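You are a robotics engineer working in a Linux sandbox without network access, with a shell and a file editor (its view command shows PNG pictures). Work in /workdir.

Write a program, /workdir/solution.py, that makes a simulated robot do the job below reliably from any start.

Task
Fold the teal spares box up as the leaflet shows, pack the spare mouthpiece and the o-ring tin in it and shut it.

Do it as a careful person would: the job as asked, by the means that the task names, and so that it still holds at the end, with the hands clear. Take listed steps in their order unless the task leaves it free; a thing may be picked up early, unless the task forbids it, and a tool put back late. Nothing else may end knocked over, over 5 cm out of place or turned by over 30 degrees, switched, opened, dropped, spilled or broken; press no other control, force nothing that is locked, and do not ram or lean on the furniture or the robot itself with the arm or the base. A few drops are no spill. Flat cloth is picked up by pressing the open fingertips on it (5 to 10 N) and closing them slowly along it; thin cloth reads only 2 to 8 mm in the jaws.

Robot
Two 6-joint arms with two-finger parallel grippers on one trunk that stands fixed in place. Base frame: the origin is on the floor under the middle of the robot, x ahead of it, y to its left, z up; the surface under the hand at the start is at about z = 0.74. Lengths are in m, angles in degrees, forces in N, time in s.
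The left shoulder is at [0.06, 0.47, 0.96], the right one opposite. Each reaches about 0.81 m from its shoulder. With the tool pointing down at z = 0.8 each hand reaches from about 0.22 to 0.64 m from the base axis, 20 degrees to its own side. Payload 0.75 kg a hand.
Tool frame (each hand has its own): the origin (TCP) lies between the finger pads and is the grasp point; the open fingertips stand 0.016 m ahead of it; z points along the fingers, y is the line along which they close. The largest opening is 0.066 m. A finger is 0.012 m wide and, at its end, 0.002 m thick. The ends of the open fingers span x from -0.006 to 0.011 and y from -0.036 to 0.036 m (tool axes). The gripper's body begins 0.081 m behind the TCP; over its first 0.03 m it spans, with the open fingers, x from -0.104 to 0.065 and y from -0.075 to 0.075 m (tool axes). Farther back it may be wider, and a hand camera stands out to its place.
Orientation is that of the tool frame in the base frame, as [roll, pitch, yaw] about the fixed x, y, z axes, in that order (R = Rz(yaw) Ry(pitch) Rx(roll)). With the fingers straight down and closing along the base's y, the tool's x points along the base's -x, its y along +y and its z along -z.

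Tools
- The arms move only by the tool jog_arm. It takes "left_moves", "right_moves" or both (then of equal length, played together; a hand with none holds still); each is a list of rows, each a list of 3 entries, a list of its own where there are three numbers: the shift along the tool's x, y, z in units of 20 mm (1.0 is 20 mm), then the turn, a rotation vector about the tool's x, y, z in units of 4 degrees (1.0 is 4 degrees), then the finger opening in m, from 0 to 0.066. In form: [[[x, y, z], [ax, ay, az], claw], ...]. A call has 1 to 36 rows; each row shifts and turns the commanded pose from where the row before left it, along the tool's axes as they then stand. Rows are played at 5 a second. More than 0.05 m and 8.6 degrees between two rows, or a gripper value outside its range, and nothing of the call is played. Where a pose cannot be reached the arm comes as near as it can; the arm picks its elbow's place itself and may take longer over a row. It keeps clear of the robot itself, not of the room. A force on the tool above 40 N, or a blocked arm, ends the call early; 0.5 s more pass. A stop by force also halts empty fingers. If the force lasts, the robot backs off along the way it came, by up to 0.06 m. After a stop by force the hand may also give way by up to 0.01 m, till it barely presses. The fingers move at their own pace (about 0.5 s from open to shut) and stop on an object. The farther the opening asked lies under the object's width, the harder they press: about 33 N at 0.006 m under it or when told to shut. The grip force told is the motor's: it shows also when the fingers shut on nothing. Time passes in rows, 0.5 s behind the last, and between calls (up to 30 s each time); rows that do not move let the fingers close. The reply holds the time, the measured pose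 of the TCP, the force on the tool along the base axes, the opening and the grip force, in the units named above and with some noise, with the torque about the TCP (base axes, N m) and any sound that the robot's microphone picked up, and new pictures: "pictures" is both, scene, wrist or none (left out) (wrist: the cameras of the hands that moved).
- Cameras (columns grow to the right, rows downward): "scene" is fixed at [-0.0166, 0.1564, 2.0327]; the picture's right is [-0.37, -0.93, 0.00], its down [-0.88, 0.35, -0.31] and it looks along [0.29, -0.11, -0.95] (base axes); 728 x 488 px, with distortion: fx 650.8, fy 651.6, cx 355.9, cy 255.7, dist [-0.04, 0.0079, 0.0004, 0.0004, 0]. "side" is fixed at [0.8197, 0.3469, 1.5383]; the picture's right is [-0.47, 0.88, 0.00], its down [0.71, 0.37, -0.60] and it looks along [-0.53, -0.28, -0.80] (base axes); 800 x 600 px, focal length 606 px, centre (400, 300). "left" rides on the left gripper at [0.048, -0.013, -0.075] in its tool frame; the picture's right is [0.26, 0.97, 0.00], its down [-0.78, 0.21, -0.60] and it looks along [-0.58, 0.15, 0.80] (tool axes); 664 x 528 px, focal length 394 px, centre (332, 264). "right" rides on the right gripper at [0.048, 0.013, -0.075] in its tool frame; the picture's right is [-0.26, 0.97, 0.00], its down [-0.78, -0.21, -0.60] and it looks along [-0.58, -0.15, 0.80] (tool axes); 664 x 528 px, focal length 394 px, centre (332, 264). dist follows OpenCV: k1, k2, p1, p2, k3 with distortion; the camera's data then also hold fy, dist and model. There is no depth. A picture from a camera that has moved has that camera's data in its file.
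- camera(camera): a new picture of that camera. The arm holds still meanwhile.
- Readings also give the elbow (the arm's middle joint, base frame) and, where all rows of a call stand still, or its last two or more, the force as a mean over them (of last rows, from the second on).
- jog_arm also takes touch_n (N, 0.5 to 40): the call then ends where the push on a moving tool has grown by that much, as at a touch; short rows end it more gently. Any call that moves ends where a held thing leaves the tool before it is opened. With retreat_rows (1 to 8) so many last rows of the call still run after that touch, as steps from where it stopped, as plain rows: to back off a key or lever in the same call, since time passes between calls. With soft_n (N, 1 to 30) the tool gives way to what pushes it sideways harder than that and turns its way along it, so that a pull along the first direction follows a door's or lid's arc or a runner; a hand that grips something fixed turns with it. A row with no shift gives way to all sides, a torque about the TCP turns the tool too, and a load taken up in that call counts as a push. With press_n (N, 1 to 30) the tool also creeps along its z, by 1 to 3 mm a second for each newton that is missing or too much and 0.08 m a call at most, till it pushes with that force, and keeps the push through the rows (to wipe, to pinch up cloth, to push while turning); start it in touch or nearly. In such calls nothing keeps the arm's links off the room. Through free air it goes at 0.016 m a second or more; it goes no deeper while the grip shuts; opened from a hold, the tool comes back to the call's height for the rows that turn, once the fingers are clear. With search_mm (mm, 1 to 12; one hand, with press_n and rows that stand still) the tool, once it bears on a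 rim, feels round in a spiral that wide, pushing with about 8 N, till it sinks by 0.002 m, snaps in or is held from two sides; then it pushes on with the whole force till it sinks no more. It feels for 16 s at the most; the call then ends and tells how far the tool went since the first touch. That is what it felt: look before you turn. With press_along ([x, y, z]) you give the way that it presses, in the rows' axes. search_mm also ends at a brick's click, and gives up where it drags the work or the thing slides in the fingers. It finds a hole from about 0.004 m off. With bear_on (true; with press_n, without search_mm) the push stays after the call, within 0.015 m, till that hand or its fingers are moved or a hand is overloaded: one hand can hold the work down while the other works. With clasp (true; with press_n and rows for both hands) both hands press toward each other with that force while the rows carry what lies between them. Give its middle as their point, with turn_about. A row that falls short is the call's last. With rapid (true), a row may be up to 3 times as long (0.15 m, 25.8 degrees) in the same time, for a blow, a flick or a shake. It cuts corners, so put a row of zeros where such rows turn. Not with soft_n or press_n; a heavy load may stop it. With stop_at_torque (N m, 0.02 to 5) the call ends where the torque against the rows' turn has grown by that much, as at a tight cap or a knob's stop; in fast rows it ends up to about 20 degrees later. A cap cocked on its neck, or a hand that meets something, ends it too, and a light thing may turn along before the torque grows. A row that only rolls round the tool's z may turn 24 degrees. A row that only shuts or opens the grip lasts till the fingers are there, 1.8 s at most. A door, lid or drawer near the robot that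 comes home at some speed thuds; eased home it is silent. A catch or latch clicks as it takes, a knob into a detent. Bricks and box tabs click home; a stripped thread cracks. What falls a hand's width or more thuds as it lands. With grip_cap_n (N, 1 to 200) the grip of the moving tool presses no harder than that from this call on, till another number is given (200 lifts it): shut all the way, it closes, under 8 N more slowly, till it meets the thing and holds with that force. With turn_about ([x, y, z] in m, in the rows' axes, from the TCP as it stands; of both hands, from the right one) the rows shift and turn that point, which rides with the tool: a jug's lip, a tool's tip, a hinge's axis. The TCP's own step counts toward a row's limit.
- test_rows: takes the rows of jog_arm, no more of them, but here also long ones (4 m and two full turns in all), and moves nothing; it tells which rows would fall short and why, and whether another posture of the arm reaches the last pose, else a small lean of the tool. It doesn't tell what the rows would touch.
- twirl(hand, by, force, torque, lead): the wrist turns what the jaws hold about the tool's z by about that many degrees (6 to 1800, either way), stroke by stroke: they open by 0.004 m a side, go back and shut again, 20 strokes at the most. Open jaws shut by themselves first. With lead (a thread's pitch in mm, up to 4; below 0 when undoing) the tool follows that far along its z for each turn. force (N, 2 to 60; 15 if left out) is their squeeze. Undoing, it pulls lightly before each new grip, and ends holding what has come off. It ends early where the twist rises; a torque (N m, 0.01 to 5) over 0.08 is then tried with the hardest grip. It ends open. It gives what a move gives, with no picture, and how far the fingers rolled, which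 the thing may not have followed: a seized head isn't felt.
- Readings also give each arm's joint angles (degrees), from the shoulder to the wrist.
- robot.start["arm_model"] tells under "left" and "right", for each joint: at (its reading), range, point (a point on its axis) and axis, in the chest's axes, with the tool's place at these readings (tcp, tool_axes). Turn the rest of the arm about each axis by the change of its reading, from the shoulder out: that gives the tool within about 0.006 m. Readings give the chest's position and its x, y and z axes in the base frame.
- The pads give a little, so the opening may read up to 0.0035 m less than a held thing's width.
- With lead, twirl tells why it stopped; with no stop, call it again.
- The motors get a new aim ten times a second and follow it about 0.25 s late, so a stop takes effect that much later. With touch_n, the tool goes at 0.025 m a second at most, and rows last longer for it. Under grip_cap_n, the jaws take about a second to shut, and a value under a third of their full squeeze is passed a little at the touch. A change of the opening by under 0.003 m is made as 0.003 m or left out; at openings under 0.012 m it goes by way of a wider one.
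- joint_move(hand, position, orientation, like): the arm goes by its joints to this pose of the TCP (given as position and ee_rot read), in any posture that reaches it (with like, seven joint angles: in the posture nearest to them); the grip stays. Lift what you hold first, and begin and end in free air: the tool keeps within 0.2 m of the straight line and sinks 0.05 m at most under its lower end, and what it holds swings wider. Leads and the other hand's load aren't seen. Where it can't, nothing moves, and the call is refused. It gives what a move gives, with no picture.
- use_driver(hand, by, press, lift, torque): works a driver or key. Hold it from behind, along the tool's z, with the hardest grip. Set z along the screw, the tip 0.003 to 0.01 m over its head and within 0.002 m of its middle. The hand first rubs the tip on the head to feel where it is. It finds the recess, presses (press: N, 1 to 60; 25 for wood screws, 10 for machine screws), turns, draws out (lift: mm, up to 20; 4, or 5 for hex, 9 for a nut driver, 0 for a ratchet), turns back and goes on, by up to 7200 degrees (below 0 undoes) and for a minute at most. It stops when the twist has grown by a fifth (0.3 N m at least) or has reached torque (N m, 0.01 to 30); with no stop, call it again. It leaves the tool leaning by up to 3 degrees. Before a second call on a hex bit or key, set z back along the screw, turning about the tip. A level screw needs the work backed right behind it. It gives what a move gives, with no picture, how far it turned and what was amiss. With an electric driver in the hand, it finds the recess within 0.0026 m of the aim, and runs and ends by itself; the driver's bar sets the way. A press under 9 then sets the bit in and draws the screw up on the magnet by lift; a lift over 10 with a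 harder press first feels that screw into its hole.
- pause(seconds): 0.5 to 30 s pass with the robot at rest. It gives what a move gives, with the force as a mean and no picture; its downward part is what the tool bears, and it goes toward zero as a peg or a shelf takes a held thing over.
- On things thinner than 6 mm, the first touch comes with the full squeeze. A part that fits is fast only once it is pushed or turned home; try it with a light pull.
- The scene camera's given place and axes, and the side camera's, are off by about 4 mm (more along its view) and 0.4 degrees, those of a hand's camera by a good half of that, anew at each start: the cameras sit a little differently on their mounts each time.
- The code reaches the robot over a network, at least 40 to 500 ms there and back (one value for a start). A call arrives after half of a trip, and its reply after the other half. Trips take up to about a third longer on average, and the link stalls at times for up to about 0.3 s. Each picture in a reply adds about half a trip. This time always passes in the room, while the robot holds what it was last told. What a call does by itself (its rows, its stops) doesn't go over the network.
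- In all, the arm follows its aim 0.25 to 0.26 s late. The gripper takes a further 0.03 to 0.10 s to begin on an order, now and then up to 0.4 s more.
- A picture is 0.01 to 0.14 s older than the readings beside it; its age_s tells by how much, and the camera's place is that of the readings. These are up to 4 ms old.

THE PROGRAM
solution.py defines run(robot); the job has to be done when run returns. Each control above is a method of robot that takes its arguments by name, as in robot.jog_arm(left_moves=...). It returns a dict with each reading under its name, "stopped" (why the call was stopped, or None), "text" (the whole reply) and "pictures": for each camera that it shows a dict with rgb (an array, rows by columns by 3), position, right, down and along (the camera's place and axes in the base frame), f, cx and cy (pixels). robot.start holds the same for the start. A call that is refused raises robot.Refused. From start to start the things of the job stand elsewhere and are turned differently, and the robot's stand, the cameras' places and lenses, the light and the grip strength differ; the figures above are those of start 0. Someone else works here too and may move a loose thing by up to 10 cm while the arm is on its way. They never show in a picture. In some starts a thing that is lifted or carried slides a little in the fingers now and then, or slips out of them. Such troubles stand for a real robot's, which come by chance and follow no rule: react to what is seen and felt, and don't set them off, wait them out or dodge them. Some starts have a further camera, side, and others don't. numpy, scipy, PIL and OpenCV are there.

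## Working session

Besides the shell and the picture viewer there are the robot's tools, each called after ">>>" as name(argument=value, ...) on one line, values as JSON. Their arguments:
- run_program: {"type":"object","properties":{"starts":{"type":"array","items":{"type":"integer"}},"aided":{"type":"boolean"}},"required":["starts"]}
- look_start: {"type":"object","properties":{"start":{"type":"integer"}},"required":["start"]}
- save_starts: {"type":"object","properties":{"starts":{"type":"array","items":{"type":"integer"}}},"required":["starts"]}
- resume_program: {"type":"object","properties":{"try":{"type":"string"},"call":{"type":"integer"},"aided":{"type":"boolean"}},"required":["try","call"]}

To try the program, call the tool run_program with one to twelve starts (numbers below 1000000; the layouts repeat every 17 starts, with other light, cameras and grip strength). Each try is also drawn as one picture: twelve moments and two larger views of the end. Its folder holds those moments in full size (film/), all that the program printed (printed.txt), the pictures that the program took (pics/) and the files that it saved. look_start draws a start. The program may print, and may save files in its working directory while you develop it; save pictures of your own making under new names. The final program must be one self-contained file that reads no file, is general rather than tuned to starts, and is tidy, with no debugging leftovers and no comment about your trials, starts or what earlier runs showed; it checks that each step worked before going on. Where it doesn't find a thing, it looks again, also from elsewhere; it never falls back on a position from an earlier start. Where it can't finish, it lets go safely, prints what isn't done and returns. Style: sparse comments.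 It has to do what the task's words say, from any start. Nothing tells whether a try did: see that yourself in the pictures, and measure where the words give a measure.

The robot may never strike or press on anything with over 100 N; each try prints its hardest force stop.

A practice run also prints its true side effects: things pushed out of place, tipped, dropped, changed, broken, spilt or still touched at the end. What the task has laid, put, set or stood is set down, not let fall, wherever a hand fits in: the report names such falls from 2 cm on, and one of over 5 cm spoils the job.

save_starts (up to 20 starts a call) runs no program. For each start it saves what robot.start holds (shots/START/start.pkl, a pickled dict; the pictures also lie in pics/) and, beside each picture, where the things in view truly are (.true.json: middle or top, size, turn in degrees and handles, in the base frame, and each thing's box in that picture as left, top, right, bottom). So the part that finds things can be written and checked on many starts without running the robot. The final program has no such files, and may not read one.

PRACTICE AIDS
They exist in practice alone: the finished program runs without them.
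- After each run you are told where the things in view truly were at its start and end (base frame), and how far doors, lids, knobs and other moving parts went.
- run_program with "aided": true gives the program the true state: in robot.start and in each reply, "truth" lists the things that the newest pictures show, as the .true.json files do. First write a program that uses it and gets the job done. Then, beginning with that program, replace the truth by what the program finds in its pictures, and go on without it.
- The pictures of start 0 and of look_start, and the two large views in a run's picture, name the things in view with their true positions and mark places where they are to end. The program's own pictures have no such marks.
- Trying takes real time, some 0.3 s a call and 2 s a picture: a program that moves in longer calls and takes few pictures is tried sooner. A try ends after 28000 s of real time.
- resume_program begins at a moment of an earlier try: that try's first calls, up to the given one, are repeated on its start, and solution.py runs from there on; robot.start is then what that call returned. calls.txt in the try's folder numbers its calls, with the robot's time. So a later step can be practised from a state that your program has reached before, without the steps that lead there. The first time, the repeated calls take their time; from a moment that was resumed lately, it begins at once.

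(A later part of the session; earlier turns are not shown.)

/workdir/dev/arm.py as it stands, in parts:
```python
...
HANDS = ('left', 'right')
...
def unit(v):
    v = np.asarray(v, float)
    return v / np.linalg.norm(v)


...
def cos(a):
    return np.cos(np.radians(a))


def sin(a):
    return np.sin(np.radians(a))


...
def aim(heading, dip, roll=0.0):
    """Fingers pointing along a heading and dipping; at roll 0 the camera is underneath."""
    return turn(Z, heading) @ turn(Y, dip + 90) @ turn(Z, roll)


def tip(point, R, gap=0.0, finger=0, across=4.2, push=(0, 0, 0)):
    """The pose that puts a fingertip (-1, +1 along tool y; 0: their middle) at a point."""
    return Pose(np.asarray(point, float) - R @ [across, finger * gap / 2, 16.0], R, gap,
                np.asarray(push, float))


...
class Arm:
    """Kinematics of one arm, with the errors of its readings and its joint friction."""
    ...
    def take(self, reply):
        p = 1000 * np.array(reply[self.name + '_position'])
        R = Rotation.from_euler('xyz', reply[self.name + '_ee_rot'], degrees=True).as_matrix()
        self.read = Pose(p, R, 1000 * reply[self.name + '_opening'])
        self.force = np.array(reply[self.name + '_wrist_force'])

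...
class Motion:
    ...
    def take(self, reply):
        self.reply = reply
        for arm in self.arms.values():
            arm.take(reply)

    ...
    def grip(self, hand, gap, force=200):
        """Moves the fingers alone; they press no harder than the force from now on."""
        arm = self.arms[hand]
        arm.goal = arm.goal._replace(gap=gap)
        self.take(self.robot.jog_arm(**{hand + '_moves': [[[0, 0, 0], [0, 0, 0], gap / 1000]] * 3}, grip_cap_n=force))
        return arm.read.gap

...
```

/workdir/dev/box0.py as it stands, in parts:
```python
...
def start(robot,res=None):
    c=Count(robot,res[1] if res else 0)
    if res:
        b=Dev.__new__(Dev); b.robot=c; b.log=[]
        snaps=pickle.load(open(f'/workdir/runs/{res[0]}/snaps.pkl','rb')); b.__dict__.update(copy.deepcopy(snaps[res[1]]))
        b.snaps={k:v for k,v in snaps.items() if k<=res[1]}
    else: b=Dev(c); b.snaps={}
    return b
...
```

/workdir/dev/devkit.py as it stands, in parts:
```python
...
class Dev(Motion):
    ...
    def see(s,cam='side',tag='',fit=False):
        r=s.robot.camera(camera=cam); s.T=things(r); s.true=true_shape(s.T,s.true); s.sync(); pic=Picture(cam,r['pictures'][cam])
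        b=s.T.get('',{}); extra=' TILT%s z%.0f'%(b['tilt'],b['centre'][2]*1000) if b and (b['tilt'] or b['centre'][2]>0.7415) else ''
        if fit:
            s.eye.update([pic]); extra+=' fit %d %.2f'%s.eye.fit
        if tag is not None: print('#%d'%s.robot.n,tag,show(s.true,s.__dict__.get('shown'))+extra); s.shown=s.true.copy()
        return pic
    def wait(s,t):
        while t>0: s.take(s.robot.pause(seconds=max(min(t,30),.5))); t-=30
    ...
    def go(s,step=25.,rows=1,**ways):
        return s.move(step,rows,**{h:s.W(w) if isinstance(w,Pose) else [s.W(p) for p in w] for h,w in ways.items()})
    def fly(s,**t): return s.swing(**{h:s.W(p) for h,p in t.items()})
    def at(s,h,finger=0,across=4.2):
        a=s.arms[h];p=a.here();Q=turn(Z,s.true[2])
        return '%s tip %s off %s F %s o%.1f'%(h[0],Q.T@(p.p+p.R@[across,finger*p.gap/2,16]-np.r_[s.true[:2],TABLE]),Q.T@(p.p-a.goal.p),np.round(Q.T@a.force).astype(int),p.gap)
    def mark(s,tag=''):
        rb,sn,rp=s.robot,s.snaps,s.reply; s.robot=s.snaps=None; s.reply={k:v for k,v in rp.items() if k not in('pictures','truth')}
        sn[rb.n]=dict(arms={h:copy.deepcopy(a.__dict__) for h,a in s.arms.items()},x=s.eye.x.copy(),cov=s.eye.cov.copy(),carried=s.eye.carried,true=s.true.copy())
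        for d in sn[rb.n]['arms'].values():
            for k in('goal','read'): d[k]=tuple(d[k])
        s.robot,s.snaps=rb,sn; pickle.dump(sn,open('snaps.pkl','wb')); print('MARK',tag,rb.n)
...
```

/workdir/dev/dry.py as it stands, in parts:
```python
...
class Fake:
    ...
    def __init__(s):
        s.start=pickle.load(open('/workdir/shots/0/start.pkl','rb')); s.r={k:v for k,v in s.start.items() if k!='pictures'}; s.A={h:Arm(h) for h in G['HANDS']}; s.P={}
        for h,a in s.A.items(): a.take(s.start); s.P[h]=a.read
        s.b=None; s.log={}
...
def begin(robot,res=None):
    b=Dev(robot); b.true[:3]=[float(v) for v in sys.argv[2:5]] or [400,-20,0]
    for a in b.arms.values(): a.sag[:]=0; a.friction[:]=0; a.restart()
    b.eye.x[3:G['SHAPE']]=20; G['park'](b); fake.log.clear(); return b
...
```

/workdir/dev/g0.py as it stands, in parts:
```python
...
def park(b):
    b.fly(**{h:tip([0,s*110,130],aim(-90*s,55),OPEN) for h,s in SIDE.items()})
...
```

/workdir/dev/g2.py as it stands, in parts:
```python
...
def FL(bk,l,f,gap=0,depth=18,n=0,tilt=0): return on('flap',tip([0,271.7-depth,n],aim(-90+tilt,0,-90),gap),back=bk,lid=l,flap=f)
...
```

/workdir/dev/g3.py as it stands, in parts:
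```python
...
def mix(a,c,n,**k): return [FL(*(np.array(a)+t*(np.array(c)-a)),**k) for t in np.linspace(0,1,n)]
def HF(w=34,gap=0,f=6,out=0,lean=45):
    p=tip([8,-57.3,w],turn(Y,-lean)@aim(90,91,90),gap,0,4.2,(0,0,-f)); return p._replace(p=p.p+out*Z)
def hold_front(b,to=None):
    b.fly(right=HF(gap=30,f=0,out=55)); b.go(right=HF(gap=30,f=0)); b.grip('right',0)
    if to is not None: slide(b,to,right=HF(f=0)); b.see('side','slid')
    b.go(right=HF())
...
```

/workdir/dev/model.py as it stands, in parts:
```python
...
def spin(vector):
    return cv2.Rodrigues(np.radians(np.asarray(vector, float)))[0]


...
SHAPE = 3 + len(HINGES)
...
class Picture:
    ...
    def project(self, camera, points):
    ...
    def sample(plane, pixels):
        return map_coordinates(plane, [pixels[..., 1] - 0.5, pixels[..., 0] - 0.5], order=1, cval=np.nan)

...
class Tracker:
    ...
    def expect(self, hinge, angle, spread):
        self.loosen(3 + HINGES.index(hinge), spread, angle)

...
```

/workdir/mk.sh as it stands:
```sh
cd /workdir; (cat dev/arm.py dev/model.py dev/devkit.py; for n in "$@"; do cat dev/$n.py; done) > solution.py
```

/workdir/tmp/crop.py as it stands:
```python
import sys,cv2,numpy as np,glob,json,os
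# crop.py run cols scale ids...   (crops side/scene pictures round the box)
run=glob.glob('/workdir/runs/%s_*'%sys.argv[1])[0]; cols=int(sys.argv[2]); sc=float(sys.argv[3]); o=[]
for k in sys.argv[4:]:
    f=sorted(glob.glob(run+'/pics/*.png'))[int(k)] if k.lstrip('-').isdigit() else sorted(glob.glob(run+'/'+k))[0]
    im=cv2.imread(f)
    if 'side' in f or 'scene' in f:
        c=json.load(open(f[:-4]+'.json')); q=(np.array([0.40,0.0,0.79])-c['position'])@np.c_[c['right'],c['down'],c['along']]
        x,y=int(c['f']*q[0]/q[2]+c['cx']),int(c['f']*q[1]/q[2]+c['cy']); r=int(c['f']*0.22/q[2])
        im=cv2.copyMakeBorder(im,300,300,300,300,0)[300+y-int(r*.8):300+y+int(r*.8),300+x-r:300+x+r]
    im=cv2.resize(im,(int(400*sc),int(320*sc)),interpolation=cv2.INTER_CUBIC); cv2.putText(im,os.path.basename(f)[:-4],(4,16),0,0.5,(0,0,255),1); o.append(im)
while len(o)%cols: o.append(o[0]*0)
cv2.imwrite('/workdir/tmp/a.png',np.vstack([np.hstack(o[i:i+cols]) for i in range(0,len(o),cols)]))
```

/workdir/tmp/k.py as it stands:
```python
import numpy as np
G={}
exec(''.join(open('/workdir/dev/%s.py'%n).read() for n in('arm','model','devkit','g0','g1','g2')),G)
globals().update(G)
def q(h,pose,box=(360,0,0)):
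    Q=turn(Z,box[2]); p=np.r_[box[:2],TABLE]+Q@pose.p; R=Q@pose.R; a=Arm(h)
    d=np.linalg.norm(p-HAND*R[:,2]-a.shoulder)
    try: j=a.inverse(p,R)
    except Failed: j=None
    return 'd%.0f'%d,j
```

>>> resume_program(try="029_start0", call=149, aided=true)

```text
start 0: the program ran to its end; ended at 651 s after 73 calls; force stops 0; side effects: parcel front is still touched; parcel inner is still touched; picture: runs/036_start0/film.png
truly, at the start (base frame, m): teal spares box middle [0.359, -0.031, 0.741], turned -12.0 degrees; spare mouthpiece middle [0.379, 0.291, 0.749], turned 10.0 degrees; teal spares box inside top [0.359, -0.029, 0.742], turned -12.0 degrees; o-ring tin middle [0.393, -0.251, 0.748], turned -88.0 degrees; teal spares box lid middle [0.395, 0.135, 0.741], turned to -0.0 degrees (shut 90.0, open 0.0); teal spares box lid flap middle [0.412, 0.212, 0.741], turned to -0.0 degrees (shut 90.0, open 0.0); teal spares box left lid wing middle [0.301, 0.159, 0.741], turned to 0.0 degrees (shut 90.0, open 0.0); teal spares box back wall middle [0.378, 0.054, 0.741], turned to -0.0 degrees (shut 90.0, open 0.0); teal spares box right lid wing middle [0.491, 0.118, 0.741], turned to 0.0 degrees (shut 90.0, open 0.0); teal spares box inner wall middle [0.328, -0.172, 0.741], turned to -0.0 degrees (shut 90.0, open 0.0); teal spares box wall top middle [0.334, -0.144, 0.741], turned to -0.0 degrees (shut 90.0, open 0.0); teal spares box left back ear middle [0.272, 0.076, 0.741], turned to 0.0 degrees (shut 90.0, open 0.0); teal spares box front wall middle [0.341, -0.115, 0.741], turned to -0.0 degrees (shut 90.0, open 0.0); teal spares box right front ear middle [0.446, -0.138, 0.741], turned to -0.0 degrees (shut 90.0, open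 0.0); teal spares box right back ear middle [0.483, 0.031, 0.741], turned to 0.0 degrees (shut 90.0, open 0.0); teal spares box left front ear middle [0.235, -0.092, 0.741], turned to -0.0 degrees (shut 90.0, open 0.0)
truly, at the end (base frame, m): teal spares box middle [0.344, 0.03, 0.741], turned -1.0 degrees; spare mouthpiece middle [0.379, 0.291, 0.749], turned 10.0 degrees; teal spares box inside top [0.344, 0.031, 0.742], turned -1.0 degrees; o-ring tin middle [0.393, -0.251, 0.748], turned -88.0 degrees; teal spares box wall top middle [0.343, -0.027, 0.795], turned to 89.3 degrees (shut 90.0, open 0.0); teal spares box inner wall middle [0.343, -0.025, 0.768], turned to 91.3 degrees (shut 90.0, open 0.0); teal spares box front wall middle [0.343, -0.03, 0.768], turned to 90.0 degrees (shut 90.0, open 0.0); teal spares box left front ear middle [0.291, -0.027, 0.768], turned to 89.6 degrees (shut 90.0, open 0.0); teal spares box right front ear middle [0.394, -0.029, 0.768], turned to 89.6 degrees (shut 90.0, open 0.0); teal spares box lid flap middle [0.347, 0.227, 0.845], turned to 61.9 degrees (shut 90.0, open 0.0); teal spares box left side middle [0.262, 0.031, 0.768], turned to 89.5 degrees (shut 90.0, open 0.0); teal spares box right side middle [0.425, 0.028, 0.768], turned to 89.6 degrees (shut 90.0, open 0.0); teal spares box left back ear middle [0.292, 0.088, 0.768], turned to 89.9 degrees (shut 90.0, open 0.0); teal spares box right back ear middle [0.397, 0.086, 0.768], turned to 89.7 degrees (shut 90.0, open 0.0); teal spares box lid middle [0.346, 0.186, 0.789], turned to 21.7 degrees (shut 90.0, open 0.0); teal spares box right lid wing middle [0.424, 0.175, 0.807], turned to 89.8 degrees (shut 90.0, open 0.0)
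truly, parts that move: teal spares box lid turns from 90 (shut) to 0 (open) degrees: -0 at the start, -0.4 to 52.2 on the way, 21.7 at the end; teal spares box lid flap turns from 90 (shut) to 0 (open) degrees: -0 at the start, -16.7 to 106.3 on the way, 61.9 at the end; teal spares box left lid wing turns from 90 (shut) to 0 (open) degrees: 0 at the start, 0 to 152.9 on the way, 90.5 at the end; teal spares box back wall turns from 90 (shut) to 0 (open) degrees: -0 at the start, -0.2 to 90.5 on the way, 42.7 at the end; teal spares box right lid wing turns from 90 (shut) to 0 (open) degrees: 0 at the start, 0 to 151.8 on the way, 89.8 at the end; teal spares box inner wall turns from 90 (shut) to 0 (open) degrees: -0 at the start, -0 to 92.8 on the way, 91.3 at the end; teal spares box wall top turns from 90 (shut) to 0 (open) degrees: -0 at the start, -0 to 89.3 on the way, 89.3 at the end; teal spares box left back ear turns from 90 (shut) to 0 (open) degrees: 0 at the start, 0 to 90.1 on the way, 89.9 at the end
#154 slid [349.7 -45.0 -0.7] FW90 WT88 IW93 S+90 F+90 B+88 S-90 F-90 B-87
l tip [ -3.1 267.9  -0.3] off [-3.1 -4.3  0.3] F [-3  8  1] o51.1
#161    lift l tip [ -2.5 246.8  50.6] off [-2.2  0.2 -2.3] F [-3  0  2] o50.4 [350.2 -47.2 -1.4] FL1
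l tip [ -1.9 268.7  -0.3] off [-1.8 -3.7  0.3] F [-1 10  1] o51.5
#167    lift l tip [ -3.1 247.8  50.8] off [-2.7  1.1 -2.2] F [-2  1  2] o50.4 [350.8 -48.2 -1.6] 
l tip [ -3.1 269.3  -0.5] off [-3.1 -3.   0.1] F [-2  8  0] o51.1
#173    lift l tip [ -2.3 246.5  51.4] off [-2.1 -0.1 -1.5] F [-1  0  2] o50.4 BW10 LID8 FL2
MARK lifted 173
#176    pinch l tip [  0.4 238.3  68.3] off [ 0.4 -2.3  0.3] F [ 2 -2  2] o0.7 BW12 LID10 FL8
#180    slid [343.7 30.8 -0.4] IW92 BW54 FL3 B-88 TILT1 z742
#182    up l tip [  1.3  26.1 190.8] off [1.3 1.8 2.7] F [-3  6  0] o0.7 WT89 BW90 LID13 FL-5 B+90 B-90
#185    lid l tip [  1.4  33.3 176.4] off [ 1.3 -0.9  4.1] F [-3  7  0] o0.7 BW59 LID52 FL2
#190 back BW45 LID25 FL1
MARK back 190
#194    pinch l tip [112.7 124.2 110.8] off [-2.8  0.3 -1.9] F [ 1 -1  1] o0.7 BW43 LID26
#196    top l tip [ 44.5 108.5 118.1] off [ 0.9  0.4 -0.3] F [ 3 -3 -1] o0.7 FL-15 W+152
#201 wing+ IW91 BW45 LID24 FL-4 W+90
#205    pinch l tip [-115.3  126.2  112.1] off [ 0.2  0.6 -0. ] F [-1  2  1] o0.7 BW44 LID25 W-1
#207    top l tip [-45.7 109.3 117.9] off [-2.  -0.5 -0.3] F [-1 -1  0] o0.7 BW43 LID26 FL-17 W-152
#212 wing- FL-6 W-90
MARK wings 212
#217    top l tip [ -1.3 194.   71.3] off [-1.3 -1.5 -0. ] F [-2  2  1] o0.7 BW2 LID24 FL106
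#222 flap BW15 LID22 FL62
MARK flap 222
```

```bash
cd /workdir
cat > dev/g4.py <<'E'
def flap(b,top=108,dwell=7):
    bk,l,f=b.eye['back'],b.eye['lid'],b.eye['flap']
    b.fly(left=FL(bk,l,f,44,-35)); b.go(left=FL(bk,l,f,44)); b.grip('left',0)
    b.go(left=mix((bk,l,f),(20,9,top),14)); b.see('side','   top '+b.at('left')); b.wait(dwell)
    b.go(left=mix((20,9,top),(58,16,62),10)); b.see('side','   up '+b.at('left')); b.wait(2)
    b.go(left=mix((58,16,62),(42,16,62),4)); b.grip('left',30); b.go(left=FL(42,16,62,30,-25)); b.see('side','flap')
def let_go(b):
    b.go(right=HF(f=0)); b.grip('right',30); b.go(right=HF(gap=30,f=0,out=70))
def ev(a): return np.array([0,cos(a),sin(a)])
def shut(b,r=30):
    H=np.array([0,59.7,.8])
    def L(bk,l,off=0,f=0,F=0):
        U=H+54*ev(bk)+r*ev(bk+l)+(1.2+off)*ev(bk+l-90); low=H+41*ev(90)+1.2*ev(0); d=U-low
        if bk<90: dip,gap=22,np.clip(U[2]-38,0,44)
        else: dip,gap=max(np.degrees(np.arctan2(-d[1],d[2])),22),np.linalg.norm(d)
        return tip(U,aim(-90,dip,-90),gap,-1,4.2,f*ev(bk+l+90)-F*Y)
    R=lambda p,f=(0,0,0):tip(p,aim(90,38),50,0,4.2,f)
    bk,l,f=b.eye['back'],b.eye['lid'],b.eye['flap']
    p=L(bk,l,12); b.fly(right=R([0,-110,90]),left=p._replace(p=p.p+[0,110,40])); b.go(right=[R([0,-80,44]),R([0,-62.5,44])],left=[p._replace(p=p.p+[0,70,0]),p]); b.see('side','   ready')
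    b.go(left=[L(a,np.interp(a,[bk,90],[l,34]),0,np.interp(a,[bk,90],[0,1.5])) for a in np.linspace(bk,90,9)],right=R([0,-62.5,44],(0,1.5,0))); b.see('side','   back '+b.at('left',-1))
    b.go(left=[L(90,a,0,2,2) for a in np.linspace(36,56,5)],right=R([0,-62.5,44],(0,3,0))); b.see('side','   lid '+b.at('left',-1)); b.mark('half')
    def K(l,f,r=28,off=0,F=0): return R(H+54*Z+111.8*ev(90+l)+r*ev(90+l+f)+(2+off)*ev(l+f),F*ev(180+l+f))
    b.go(left=L(90,56,0,2,0),right=[R([0,-95,50]),R([0,-100,95]),K(56,f,off=10)]); b.see('side','   free')
    b.go(right=[K(56,a,F=(a-f)/13) for a in np.linspace(f,104,7)],left=L(90,56,0,1.5,2)); b.see('side','   flap '+b.at('right'))
    way=[(60,105),(64,105),(68,104),(72,102)]
    b.go(right=[K(*a,r=np.interp(a[0],[56,72],[28,20]),F=3.2) for a in way],left=[L(90,a[0],0,2.5,3) for a in way],rows=2); b.see('side','   in '+b.at('right'))
    b.go(right=[R([0,-75,74]),R([0,-80,44]),R([0,-62.5,44])],left=L(90,74,0,3,0)); b.see('side','   off')
    b.go(left=[L(90,a,0,4,2) for a in np.linspace(78,90,4)]+[L(90,90,0,8,2)],right=R([0,-62.5,44],(0,2,0))); b.see('side','   shut'); b.wait(8)
    p=L(90,90); b.go(left=[p,p._replace(p=p.p+[0,10,8]),p._replace(p=p.p+[0,40,70])],right=[R([0,-62.5,44]),R([0,-70,44]),R([0,-110,90])]); b.see('side','end'); b.wait(10); b.see('side','later')
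E
cat > dev/f5.py <<'E'
RES=('036_start0',212)
def main(robot):
    b=begin(robot,RES)
    if hasattr(b,'dry'): hold_front(b); b.eye.x[3:SHAPE]=0; b.eye.expect('back',46,1); b.eye.expect('lid',26,1)
    flap(b); let_go(b); park(b); b.mark('flap')
    if hasattr(b,'dry'): b.eye.expect('back',38,1); b.eye.expect('lid',18,1); b.eye.expect('flap',62,1)
    shut(b)
E
sed -i 's/    flap(b); let_go(b); park(b); b.mark/    flap(b); let_go(b); b.go(left=tip([0,230,210],aim(-90,70,-90),30)); b.mark/' dev/f5.py
python3 dev/dry.py g0,g1,g2,g3,g4,f5 344 30 0; sh mk.sh g0 g1 g2 g3 g4 f5
```

```text
('flap[108, 7]', 5) {'hh': 5}
('flap[108, 7]', 6) {'hh': 5}
leaflet foot must lie beyond x=410
```

```bash
cd /workdir; sed -i 's/(58,16,62)/(54,12,60)/g; s/(42,16,62)/(40,15,62)/; s/FL(42,16,62/FL(40,15,62/' dev/g4.py; python3 dev/dry.py g0,g1,g2,g3,g4,f5 344 30 0; sh mk.sh g0 g1 g2 g3 g4 f5
```

```text
leaflet foot must lie beyond x=410
```

>>> resume_program(try="036_start0", call=212, aided=true)

```text
start 0: the program ran to its end; ended at 709 s after 40 calls; force stops 0; side effects: none; picture: runs/037_start0/film.png
truly, at the start (base frame, m): teal spares box middle [0.359, -0.031, 0.741], turned -12.0 degrees; spare mouthpiece middle [0.379, 0.291, 0.749], turned 10.0 degrees; teal spares box inside top [0.359, -0.029, 0.742], turned -12.0 degrees; o-ring tin middle [0.393, -0.251, 0.748], turned -88.0 degrees; teal spares box lid middle [0.395, 0.135, 0.741], turned to -0.0 degrees (shut 90.0, open 0.0); teal spares box lid flap middle [0.412, 0.212, 0.741], turned to -0.0 degrees (shut 90.0, open 0.0); teal spares box left lid wing middle [0.301, 0.159, 0.741], turned to 0.0 degrees (shut 90.0, open 0.0); teal spares box back wall middle [0.378, 0.054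, 0.741], turned to -0.0 degrees (shut 90.0, open 0.0); teal spares box right lid wing middle [0.491, 0.118, 0.741], turned to 0.0 degrees (shut 90.0, open 0.0); teal spares box inner wall middle [0.328, -0.172, 0.741], turned to -0.0 degrees (shut 90.0, open 0.0); teal spares box wall top middle [0.334, -0.144, 0.741], turned to -0.0 degrees (shut 90.0, open 0.0); teal spares box left back ear middle [0.272, 0.076, 0.741], turned to 0.0 degrees (shut 90.0, open 0.0); teal spares box front wall middle [0.341, -0.115, 0.741], turned to -0.0 degrees (shut 90.0, open 0.0); teal spares box right front ear middle [0.446, -0.138, 0.741], turned to -0.0 degrees (shut 90.0, open 0.0); teal spares box right back ear middle [0.483, 0.031, 0.741], turned to 0.0 degrees (shut 90.0, open 0.0); teal spares box left front ear middle [0.235, -0.092, 0.741], turned to -0.0 degrees (shut 90.0, open 0.0)
truly, at the end (base frame, m): teal spares box middle [0.343, 0.032, 0.741], turned -3.0 degrees; spare mouthpiece middle [0.391, 0.235, 0.749], turned 25.0 degrees; teal spares box inside top [0.343, 0.033, 0.742], turned -3.0 degrees; o-ring tin middle [0.393, -0.251, 0.748], turned -88.0 degrees; teal spares box wall top middle [0.341, -0.026, 0.795], turned to 88.7 degrees (shut 90.0, open 0.0); teal spares box front wall middle [0.341, -0.028, 0.768], turned to 89.5 degrees (shut 90.0, open 0.0); teal spares box inner wall middle [0.341, -0.023, 0.768], turned to 90.6 degrees (shut 90.0, open 0.0); teal spares box back wall middle [0.346, 0.093, 0.768], turned to 87.8 degrees (shut 90.0, open 0.0); teal spares box right front ear middle [0.393, -0.028, 0.768], turned to 89.6 degrees (shut 90.0, open 0.0); teal spares box left front ear middle [0.289, -0.023, 0.768], turned to 89.6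 degrees (shut 90.0, open 0.0); teal spares box lid middle [0.344, 0.037, 0.794], turned to 93.0 degrees (shut 90.0, open 0.0); teal spares box right back ear middle [0.398, 0.087, 0.768], turned to 89.5 degrees (shut 90.0, open 0.0); teal spares box left back ear middle [0.294, 0.092, 0.768], turned to 89.5 degrees (shut 90.0, open 0.0); teal spares box right lid wing middle [0.421, 0.031, 0.774], turned to 89.7 degrees (shut 90.0, open 0.0); teal spares box left lid wing middle [0.266, 0.038, 0.774], turned to 90.4 degrees (shut 90.0, open 0.0); teal spares box right side middle [0.425, 0.028, 0.768], turned to 89.5 degrees (shut 90.0, open 0.0)
truly, parts that move: teal spares box lid turns from 90 (shut) to 0 (open) degrees: -0 at the start, -0.4 to 93 on the way, 93 at the end; teal spares box lid flap turns from 90 (shut) to 0 (open) degrees: -0 at the start, -16.7 to 121.2 on the way, 86.9 at the end; teal spares box left lid wing turns from 90 (shut) to 0 (open) degrees: 0 at the start, 0 to 152.9 on the way, 90.4 at the end; teal spares box back wall turns from 90 (shut) to 0 (open) degrees: -0 at the start, -0.2 to 90.5 on the way, 87.8 at the end; teal spares box right lid wing turns from 90 (shut) to 0 (open) degrees: 0 at the start, 0 to 151.8 on the way, 89.7 at the end; teal spares box inner wall turns from 90 (shut) to 0 (open) degrees: -0 at the start, -0 to 92.8 on the way, 90.6 at the end; teal spares box wall top turns from 90 (shut) to 0 (open) degrees: -0 at the start, -0 to 89.4 on the way, 88.7 at the end; teal spares box left back ear turns from 90 (shut) to 0 (open) degrees: 0 at the start, 0 to 90.1 on the way, 89.5 at the end
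#217    top l tip [ -1.2 185.2  92.4] off [-1.2 -2.3 -0.1] F [-3  3  1] o0.7 [343.9 29.7 -0.9] FW90 WT89 IW91 BW14 LID18 FL103 S+90 F+90 B+90 W+90 S-90 F-90 B-90 W-90
#220    up l tip [ -0.5 118.5 167.6] off [-0.6 -1.7 -1.8] F [-4  5  0] o0.7 BW46 LID23 FL56 TILT1 z742
#225 flap BW30 LID24 FL60 S-89
MARK flap 229
#233    ready [345.1 30.6 -2.6] BW28
#235    back l tip [-1.2 44.2 77.8] off [-1.4  0.4 -2.6] F [-1  2 -1] o42.5 [346.5 33.2 -2.5] BW89 LID40
#237    lid l tip [-2.7 34.6 69.8] off [-2.6 -1.2 -2.4] F [-1  3 -2] o39.2 [345.9 35.3 -2.8] BW90 LID60
MARK half 237
#239    free [344.7 34.8 -2.4] LID58
#241    flap r tip [ -3.4 -43.4  90.5] off [-3.4  1.  -1.2] F [-1 -4  2] o50.0 [343.8 32.6 -2.7] LID54 FL113
#243    in r tip [ -2.2 -48.5  69.7] off [-2.1  2.2  0.1] F [0 0 2] o50.0 [344.3 28.3 -2.5] LID66 FL121
#245    off LID74 FL100
#247    shut [343.4 30.6 -2.5] LID93 FL87
#250 end [343.4 31.9 -2.6] BW88
#252 later
```

```bash
cd /workdir; python3 tmp/crop.py 037 4 0.95 -11 -10 -9 -8 -7 -6 -5 -4 -3 -2 -1
```

```text
(no output)
```

View /workdir/tmp/a.png

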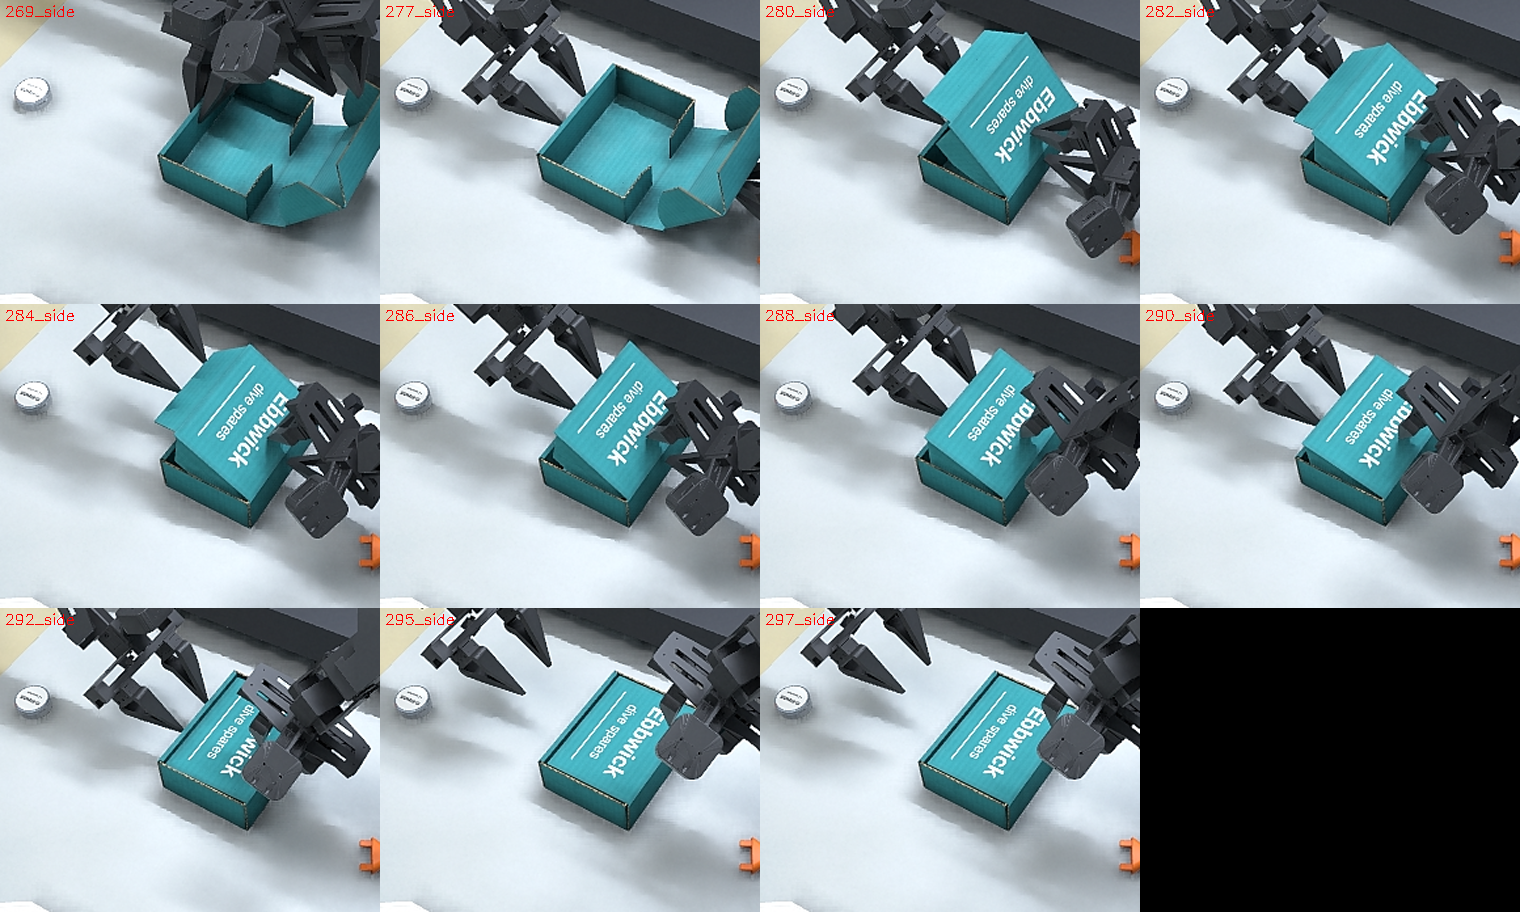

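```bash
cd /workdir
cat > tmp/rect.py <<'E'
exec(open('/workdir/tmp/k.py').read())
import pickle,sys
def load(n): return pickle.load(open(f'/workdir/shots/{n}/start.pkl','rb'))
def rect(pic,sc=.35,xr=(130,780),yr=(-550,550),z=740):
    xs=np.arange(xr[1],xr[0],-1/sc); ys=np.arange(yr[1],yr[0],-1/sc)
    P=np.stack([*np.meshgrid(xs,ys,indexing='ij'),np.full((len(xs),len(ys)),z)],-1)
    px=pic.project((pic.position,pic.axes),P).astype(np.float32)-.5
    return cv2.remap(pic.rgb,px[...,0],px[...,1],cv2.INTER_LINEAR)[...,::-1].copy()
if __name__=='__main__':
    o=[]
    for n in range(17):
        st=load(n); im=rect(Picture('scene',st['pictures']['scene']))
        for x in(200,300,400,500,600,700): cv2.line(im,(0,int((780-x)*.35)),(8,int((780-x)*.35)),(0,0,255)); cv2.line(im,(188,int((780-x)*.35)),(196,int((780-x)*.35)),(0,0,255))
        for y in range(-500,501,100): cv2.line(im,(int((550-y)*.35),222),(int((550-y)*.35),228),(0,0,255))
        cv2.putText(im,str(n)+('s' if 'side' in st['pictures'] else ''),(12,18),0,.6,(0,0,255),2); o.append(im)
    while len(o)%4: o.append(o[0]*0)
    cv2.imwrite('/workdir/tmp/a.png',np.vstack([np.hstack(o[i:i+4]) for i in range(0,len(o),4)]))
E
python3 tmp/rect.py
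```

```text
(no output)
```

View /workdir/tmp/a.png

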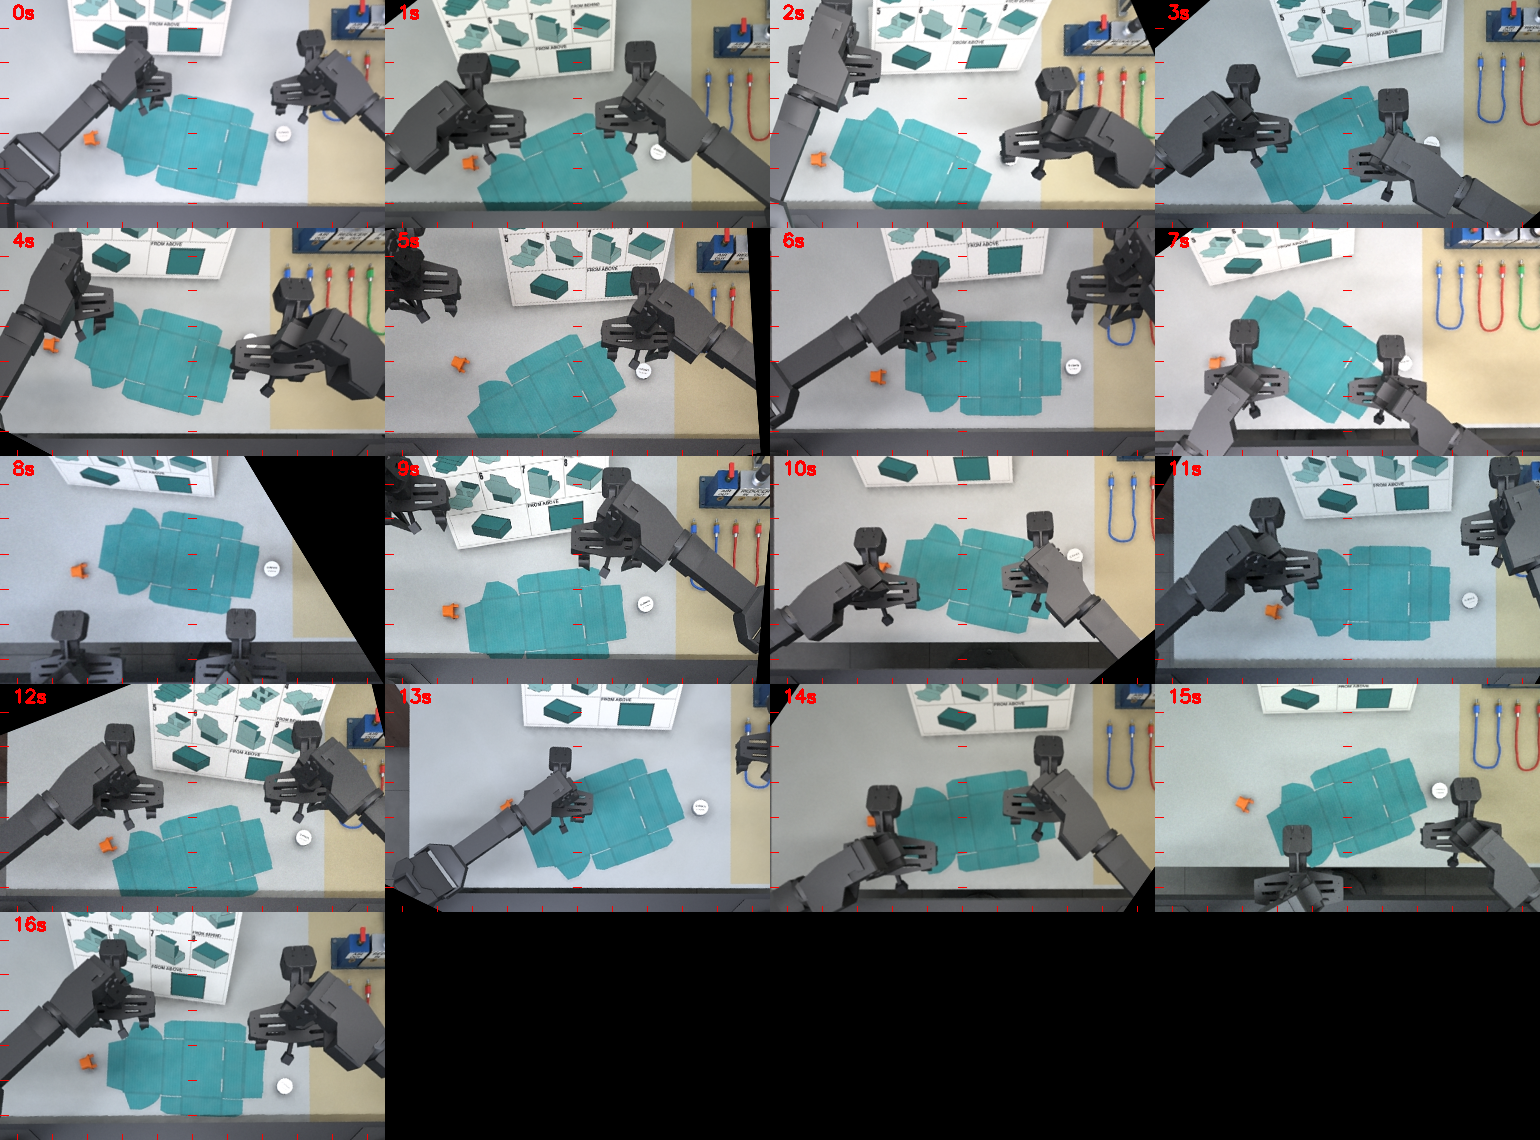

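```bash
cd /workdir
python3 - <<'E'
exec(open('/workdir/tmp/rect.py').read().split("if __name__")[0])
import json
o=[];o2=[];o3=[]
for n in range(17):
    st=load(n); a=Arm('left'); a.take(st); pic=Picture('left',st['pictures']['left']); cam=(pic.position,pic.axes)
    T={t['name']:t for t in (lambda d:d['things'] if isinstance(d,dict) else d)(json.load(open(f'shots/{n}/pics/000_scene.true.json')))}
    row=[]
    for s in(1,-1):
        P=np.array([[x,s*a.read.gap/2,16] for x in(-1,9.3)])@a.read.R.T+a.read.p; px=pic.project(cam,P); c=px.mean(0).astype(int)
        im=cv2.resize(pic.rgb[c[1]-35:c[1]+35,c[0]-35:c[0]+35,::-1],None,fx=1.25,fy=1.25,interpolation=cv2.INTER_CUBIC)
        for p in px: cv2.circle(im,tuple(((p-c+35)*1.25).astype(int)),1,(0,0,255),-1)
        row.append(im)
    for cam_ in('scene','side'):
        pic=Picture(cam_,st['pictures'][cam_])
        for k in('o-ring tin','spare mouthpiece'):
            if k in T: c=1000*np.array(T[k]['centre']); im=rect(pic,1,(c[0]-44,c[0]+44),(c[1]-44,c[1]+44),757 if 'tin' in k else 749)[:88,:88]
            else: im=np.zeros((88,88,3),np.uint8)
            row.append(cv2.resize(im,(88,88)))
    o.append(np.vstack([cv2.resize(r,(88,88)) for r in row]))
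cv2.imwrite('tmp/a.png',np.hstack(o))
print(a.read.gap,pic.K[0])
E
```

```text
66.0 [753.6   0.  400. ]
```

View /workdir/tmp/a.png

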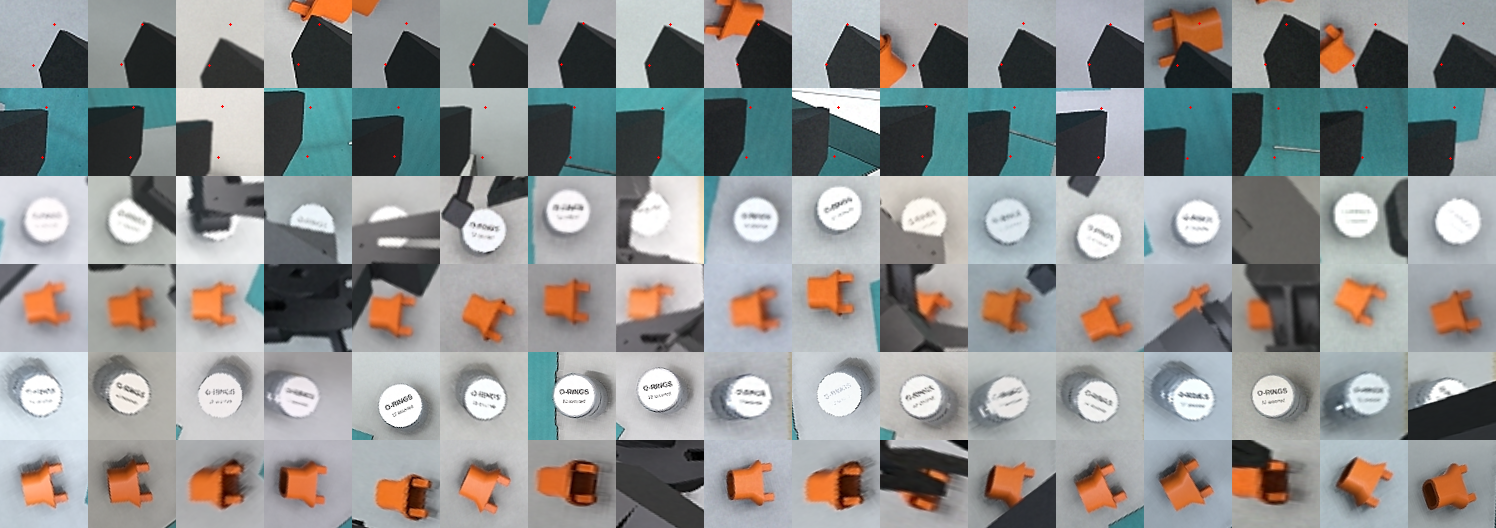

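View /workdir/shots/4/pics/000_left.png

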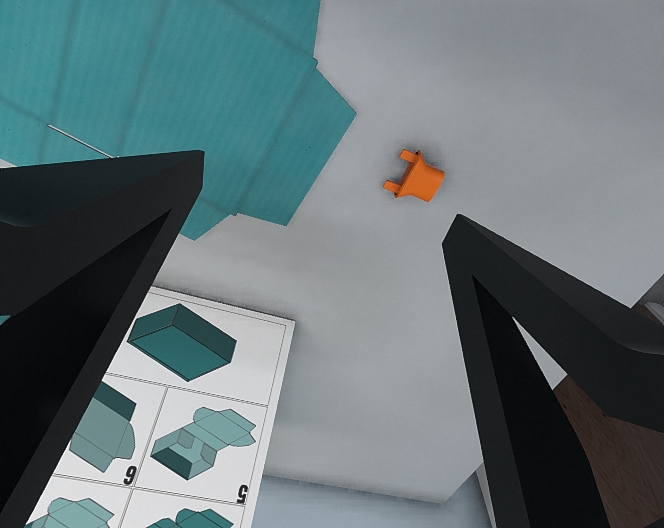

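```bash
cd /workdir; cat > tmp/fing.py <<'E'
exec(open('/workdir/tmp/rect.py').read().split("if __name__")[0])
from scipy.optimize import least_squares
def lines(g,gap):
    x0,x1,sl,su,th,t0=g; P=[];W=[]
    for s in(1,-1):
        c=[(x0-sl*36,0,-20),(x0,0,16),(x1,0,16),(x1,t0,16),(x1+su*36,t0+th*36,-20)]
        c=np.array(c)*[1,s,1]+[0,s*gap/2,0]
        for a,b in((c[0],c[1]),(c[1],c[2]),(c[3],c[4])):
            for t in np.linspace(.2,.85,8): P.append(a+t*(b-a)); W.append(s*unit(b-a))
    return np.array(P),np.array(W)
def cam(c0,m): return c0[0]+c0[1]@m[:3],c0[1]@spin(m[3:])
def measure(pic,c,g,gap,reach):
    P,W=lines(g,gap); px=pic.project(c,P); w=pic.project(c,P+.1*W)-px; n=np.c_[w[:,1],-w[:,0]]; n/=np.linalg.norm(n,axis=1)[:,None]
    st=np.arange(-reach-2,reach+2.1,.5); L=np.nan_to_num(pic.sample(pic.light,px[:,None]+st[None,:,None]*n[:,None]))
    rise=(L[:,8:]-L[:,:-8])/(L[:,:-8]+30); k=rise.argmax(1); win=k[:,None]+np.arange(9); d=np.clip(np.diff(np.take_along_axis(L,win,1)),0,None)**2
    off=(d*(st[win[:,:-1]]+.25)).sum(1)/(d.sum(1)+1e-9); return px+off[:,None]*n,n,rise.max(1)>.5
D=[]
for k in range(17):
    st=load(k)
    for h in HANDS:
        a=Arm(h); a.take(st); pic=Picture(h,st['pictures'][h]); D.append([pic,((pic.position-a.read.p)@a.read.R,a.read.R.T@pic.axes),66.,np.zeros(6),k,h])
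g=np.array([-1,9.3,.52,.24,.36,1.]); S=np.array([2,2,3,.25,.25,.25])
for it,reach in enumerate((24,12,6,4,3)):
    M=[measure(d[0],cam(d[1],d[3]),g,d[2],reach) for d in D]
    def r1(d,m,g,mm): return (((d[0].project(cam(d[1],mm),lines(g,d[2])[0])-m[0])*m[1]).sum(1)*m[2])
    def res(z):
        gg=np.r_[z[:3],.24,z[3:5]]; return np.concatenate([np.r_[r1(d,m,gg,z[5+6*i:11+6*i]),z[5+6*i:11+6*i]/S] for i,(d,m) in enumerate(zip(D,M))])
    sp=np.zeros((54*34,5+6*34)); sp[:,:5]=1
    for i in range(34): sp[54*i:54*i+54,5+6*i:11+6*i]=1
    o=least_squares(res,np.r_[g[[0,1,2,4,5]],np.concatenate([d[3] for d in D])],loss='soft_l1',jac_sparsity=sp,max_nfev=25); z=o.x; g=np.r_[z[:3],.24,z[3:5]]
    for i,d in enumerate(D): d[3]=z[5+6*i:11+6*i]
    print(np.round(g,3).tolist(),np.median(abs(o.fun)),np.mean([m[2].mean() for m in M]))
A=np.array([np.r_[d[1][1]@d[3][:3],d[3][3:]] for d in D]); np.set_printoptions(precision=2); print(A[0::2].mean(0),A[1::2].mean(0),A.std(0),abs(A).max(0)); print(A[:2]); print([int(m[2].sum()) for m in M]); print(np.round([np.median(abs(r1(d,m,g,d[3])[m[2]])) for d,m in zip(D,M)],2))
E
python3 tmp/fing.py
```

```text
[-1.115, 10.574, 0.092, 0.24, 0.294, -7.584] 0.3266178710115381 0.9546568627450979
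[-1.631, 9.783, 0.163, 0.24, 0.32, -4.354] 0.19585939334580904 0.8878676470588235
[-1.66, 9.824, 0.169, 0.24, 0.306, -4.105] 0.17790538769898495 0.9626225490196078
[-1.661, 9.831, 0.169, 0.24, 0.306, -4.128] 0.17479364225842542 0.9607843137254901
[-1.661, 9.831, 0.169, 0.24, 0.306, -4.142] 0.17680526897109294 0.9613970588235294
[-0.2   1.12 -0.74  0.09 -0.24 -0.71] [-0.01 -1.15  0.64  0.09  0.28  0.69] [1.62 1.63 1.84 0.11 0.29 0.72] [4.2  3.72 3.15 0.35 0.67 1.14]
[[-0.75  0.46  1.1   0.08 -0.45 -0.94]
 [-0.96 -1.38  2.42  0.01  0.22  0.26]]
[47, 46, 46, 47, 46, 46, 47, 46, 46, 47, 47, 47, 47, 46, 46, 46, 47, 47, 41, 46, 47, 46, 46, 46, 45, 46, 46, 46, 47, 46, 46, 46, 45, 47]
[0.22 0.18 0.15 0.14 0.12 0.13 0.17 0.11 0.14 0.23 0.13 0.15 0.18 0.09 0.14 0.1  0.14 0.22 0.29 0.2  0.2  0.09 0.22 0.12 0.18 0.24 0.16 0.2  0.16 0.19 0.15 0.1  0.13 0.18]
```

```bash
cd /workdir; python3 - <<'E'
s=open('tmp/fing.py').read()
a=s.index('def lines'); b=s.index('def cam(')
s=s[:a]+'''def lines(g,m):
    P=[];W=[]
    for s,c in zip((1,-1),np.c_[g.reshape(8,2),[-20,16,16,-20]*2].reshape(2,4,3)):
        c=c*[1,m,1]
        for a,b in zip(c,c[1:]):
            for t in np.linspace(.2,.85,8): P.append(a+t*(b-a)); W.append(s*m*unit(b-a))
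    return np.array(P),np.array(W)
'''+s[b:]
s=s.replace("66.,np.zeros(6)","1 if h=='left' else -1,np.zeros(6)")
s=s.replace("g=np.array([-1,9.3,.52,.24,.36,1.]);","g=g0=np.array([-8,33,-1.6,33,9.8,33,18,42,-8,-33,-1.6,-33,9.8,-33,18,-42.]);")
s=s.replace("gg=np.r_[z[:3],.24,z[3:5]]; return np.concatenate([np.r_[r1(d,m,gg,z[5+6*i:11+6*i]),z[5+6*i:11+6*i]/S] for i,(d,m) in enumerate(zip(D,M))])","return np.concatenate([np.r_[r1(d,m,z[:16],z[16+6*i:22+6*i]),z[16+6*i:22+6*i]/S] for i,(d,m) in enumerate(zip(D,M))]+[(z[:16]-g0)*.1])")
s=s.replace("sp=np.zeros((54*34,5+6*34)); sp[:,:5]=1","sp=np.zeros((54*34+16,16+6*34)); sp[:,:16]=1").replace("5+6*i:11+6*i","16+6*i:22+6*i")
s=s.replace("np.r_[g[[0,1,2,4,5]],","np.r_[g,").replace("g=np.r_[z[:3],.24,z[3:5]]","g=z[:16]").replace("np.round(g,3)","np.round(g,1)")
open('tmp/fing.py','w').write(s)
E
python3 tmp/fing.py
```

```text
[-11.2, 34.1, -1.7, 32.7, 8.5, 32.8, 16.3, 46.2, -10.3, -35.2, -1.8, -33.4, 8.8, -33.4, 19.1, -40.5] 0.1443152530434898 0.9705882352941176
[-13.6, 35.6, -1.8, 32.7, 8.6, 32.7, 15.8, 48.7, -12.9, -36.2, -1.6, -33.2, 8.9, -33.3, 16.8, -47.0] 0.0990921087888057 0.9932598039215685
[-13.2, 35.3, -1.8, 32.7, 8.5, 32.7, 15.7, 48.8, -14.5, -36.7, -1.6, -33.2, 8.8, -33.3, 15.7, -49.9] 0.10029365792909209 0.9926470588235294
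[-13.7, 35.6, -1.8, 32.7, 8.5, 32.7, 15.8, 48.7, -14.1, -36.6, -1.6, -33.2, 8.8, -33.4, 15.9, -49.3] 0.09630992435641458 0.9938725490196078
[-13.7, 35.6, -1.8, 32.7, 8.6, 32.7, 15.8, 48.7, -14.2, -36.6, -1.6, -33.3, 8.8, -33.4, 15.9, -49.3] 0.09873957746641837 0.9926470588235294
[-0.22  0.03 -0.6   0.01  0.   -0.01] [ 0.02 -0.    0.81 -0.01  0.   -0.01] [1.8  1.3  1.83 0.07 0.05 0.17] [4.59 2.83 3.26 0.15 0.12 0.53]
[[-0.9  -0.94  1.24  0.02 -0.05 -0.2 ]
 [-1.   -0.38  2.51 -0.06  0.01 -0.39]]
[48, 48, 48, 47, 46, 48, 48, 48, 48, 48, 47, 48, 48, 48, 48, 48, 48, 48, 41, 48, 48, 48, 48, 48, 47, 48, 48, 48, 48, 48, 48, 48, 48, 48]
[0.11 0.11 0.1  0.08 0.09 0.06 0.09 0.12 0.1  0.1  0.09 0.09 0.07 0.08 0.08 0.07 0.08 0.08 0.11 0.14 0.11 0.08 0.06 0.15 0.11 0.14 0.08 0.08 0.07 0.14 0.06 0.07 0.07 0.11]
```

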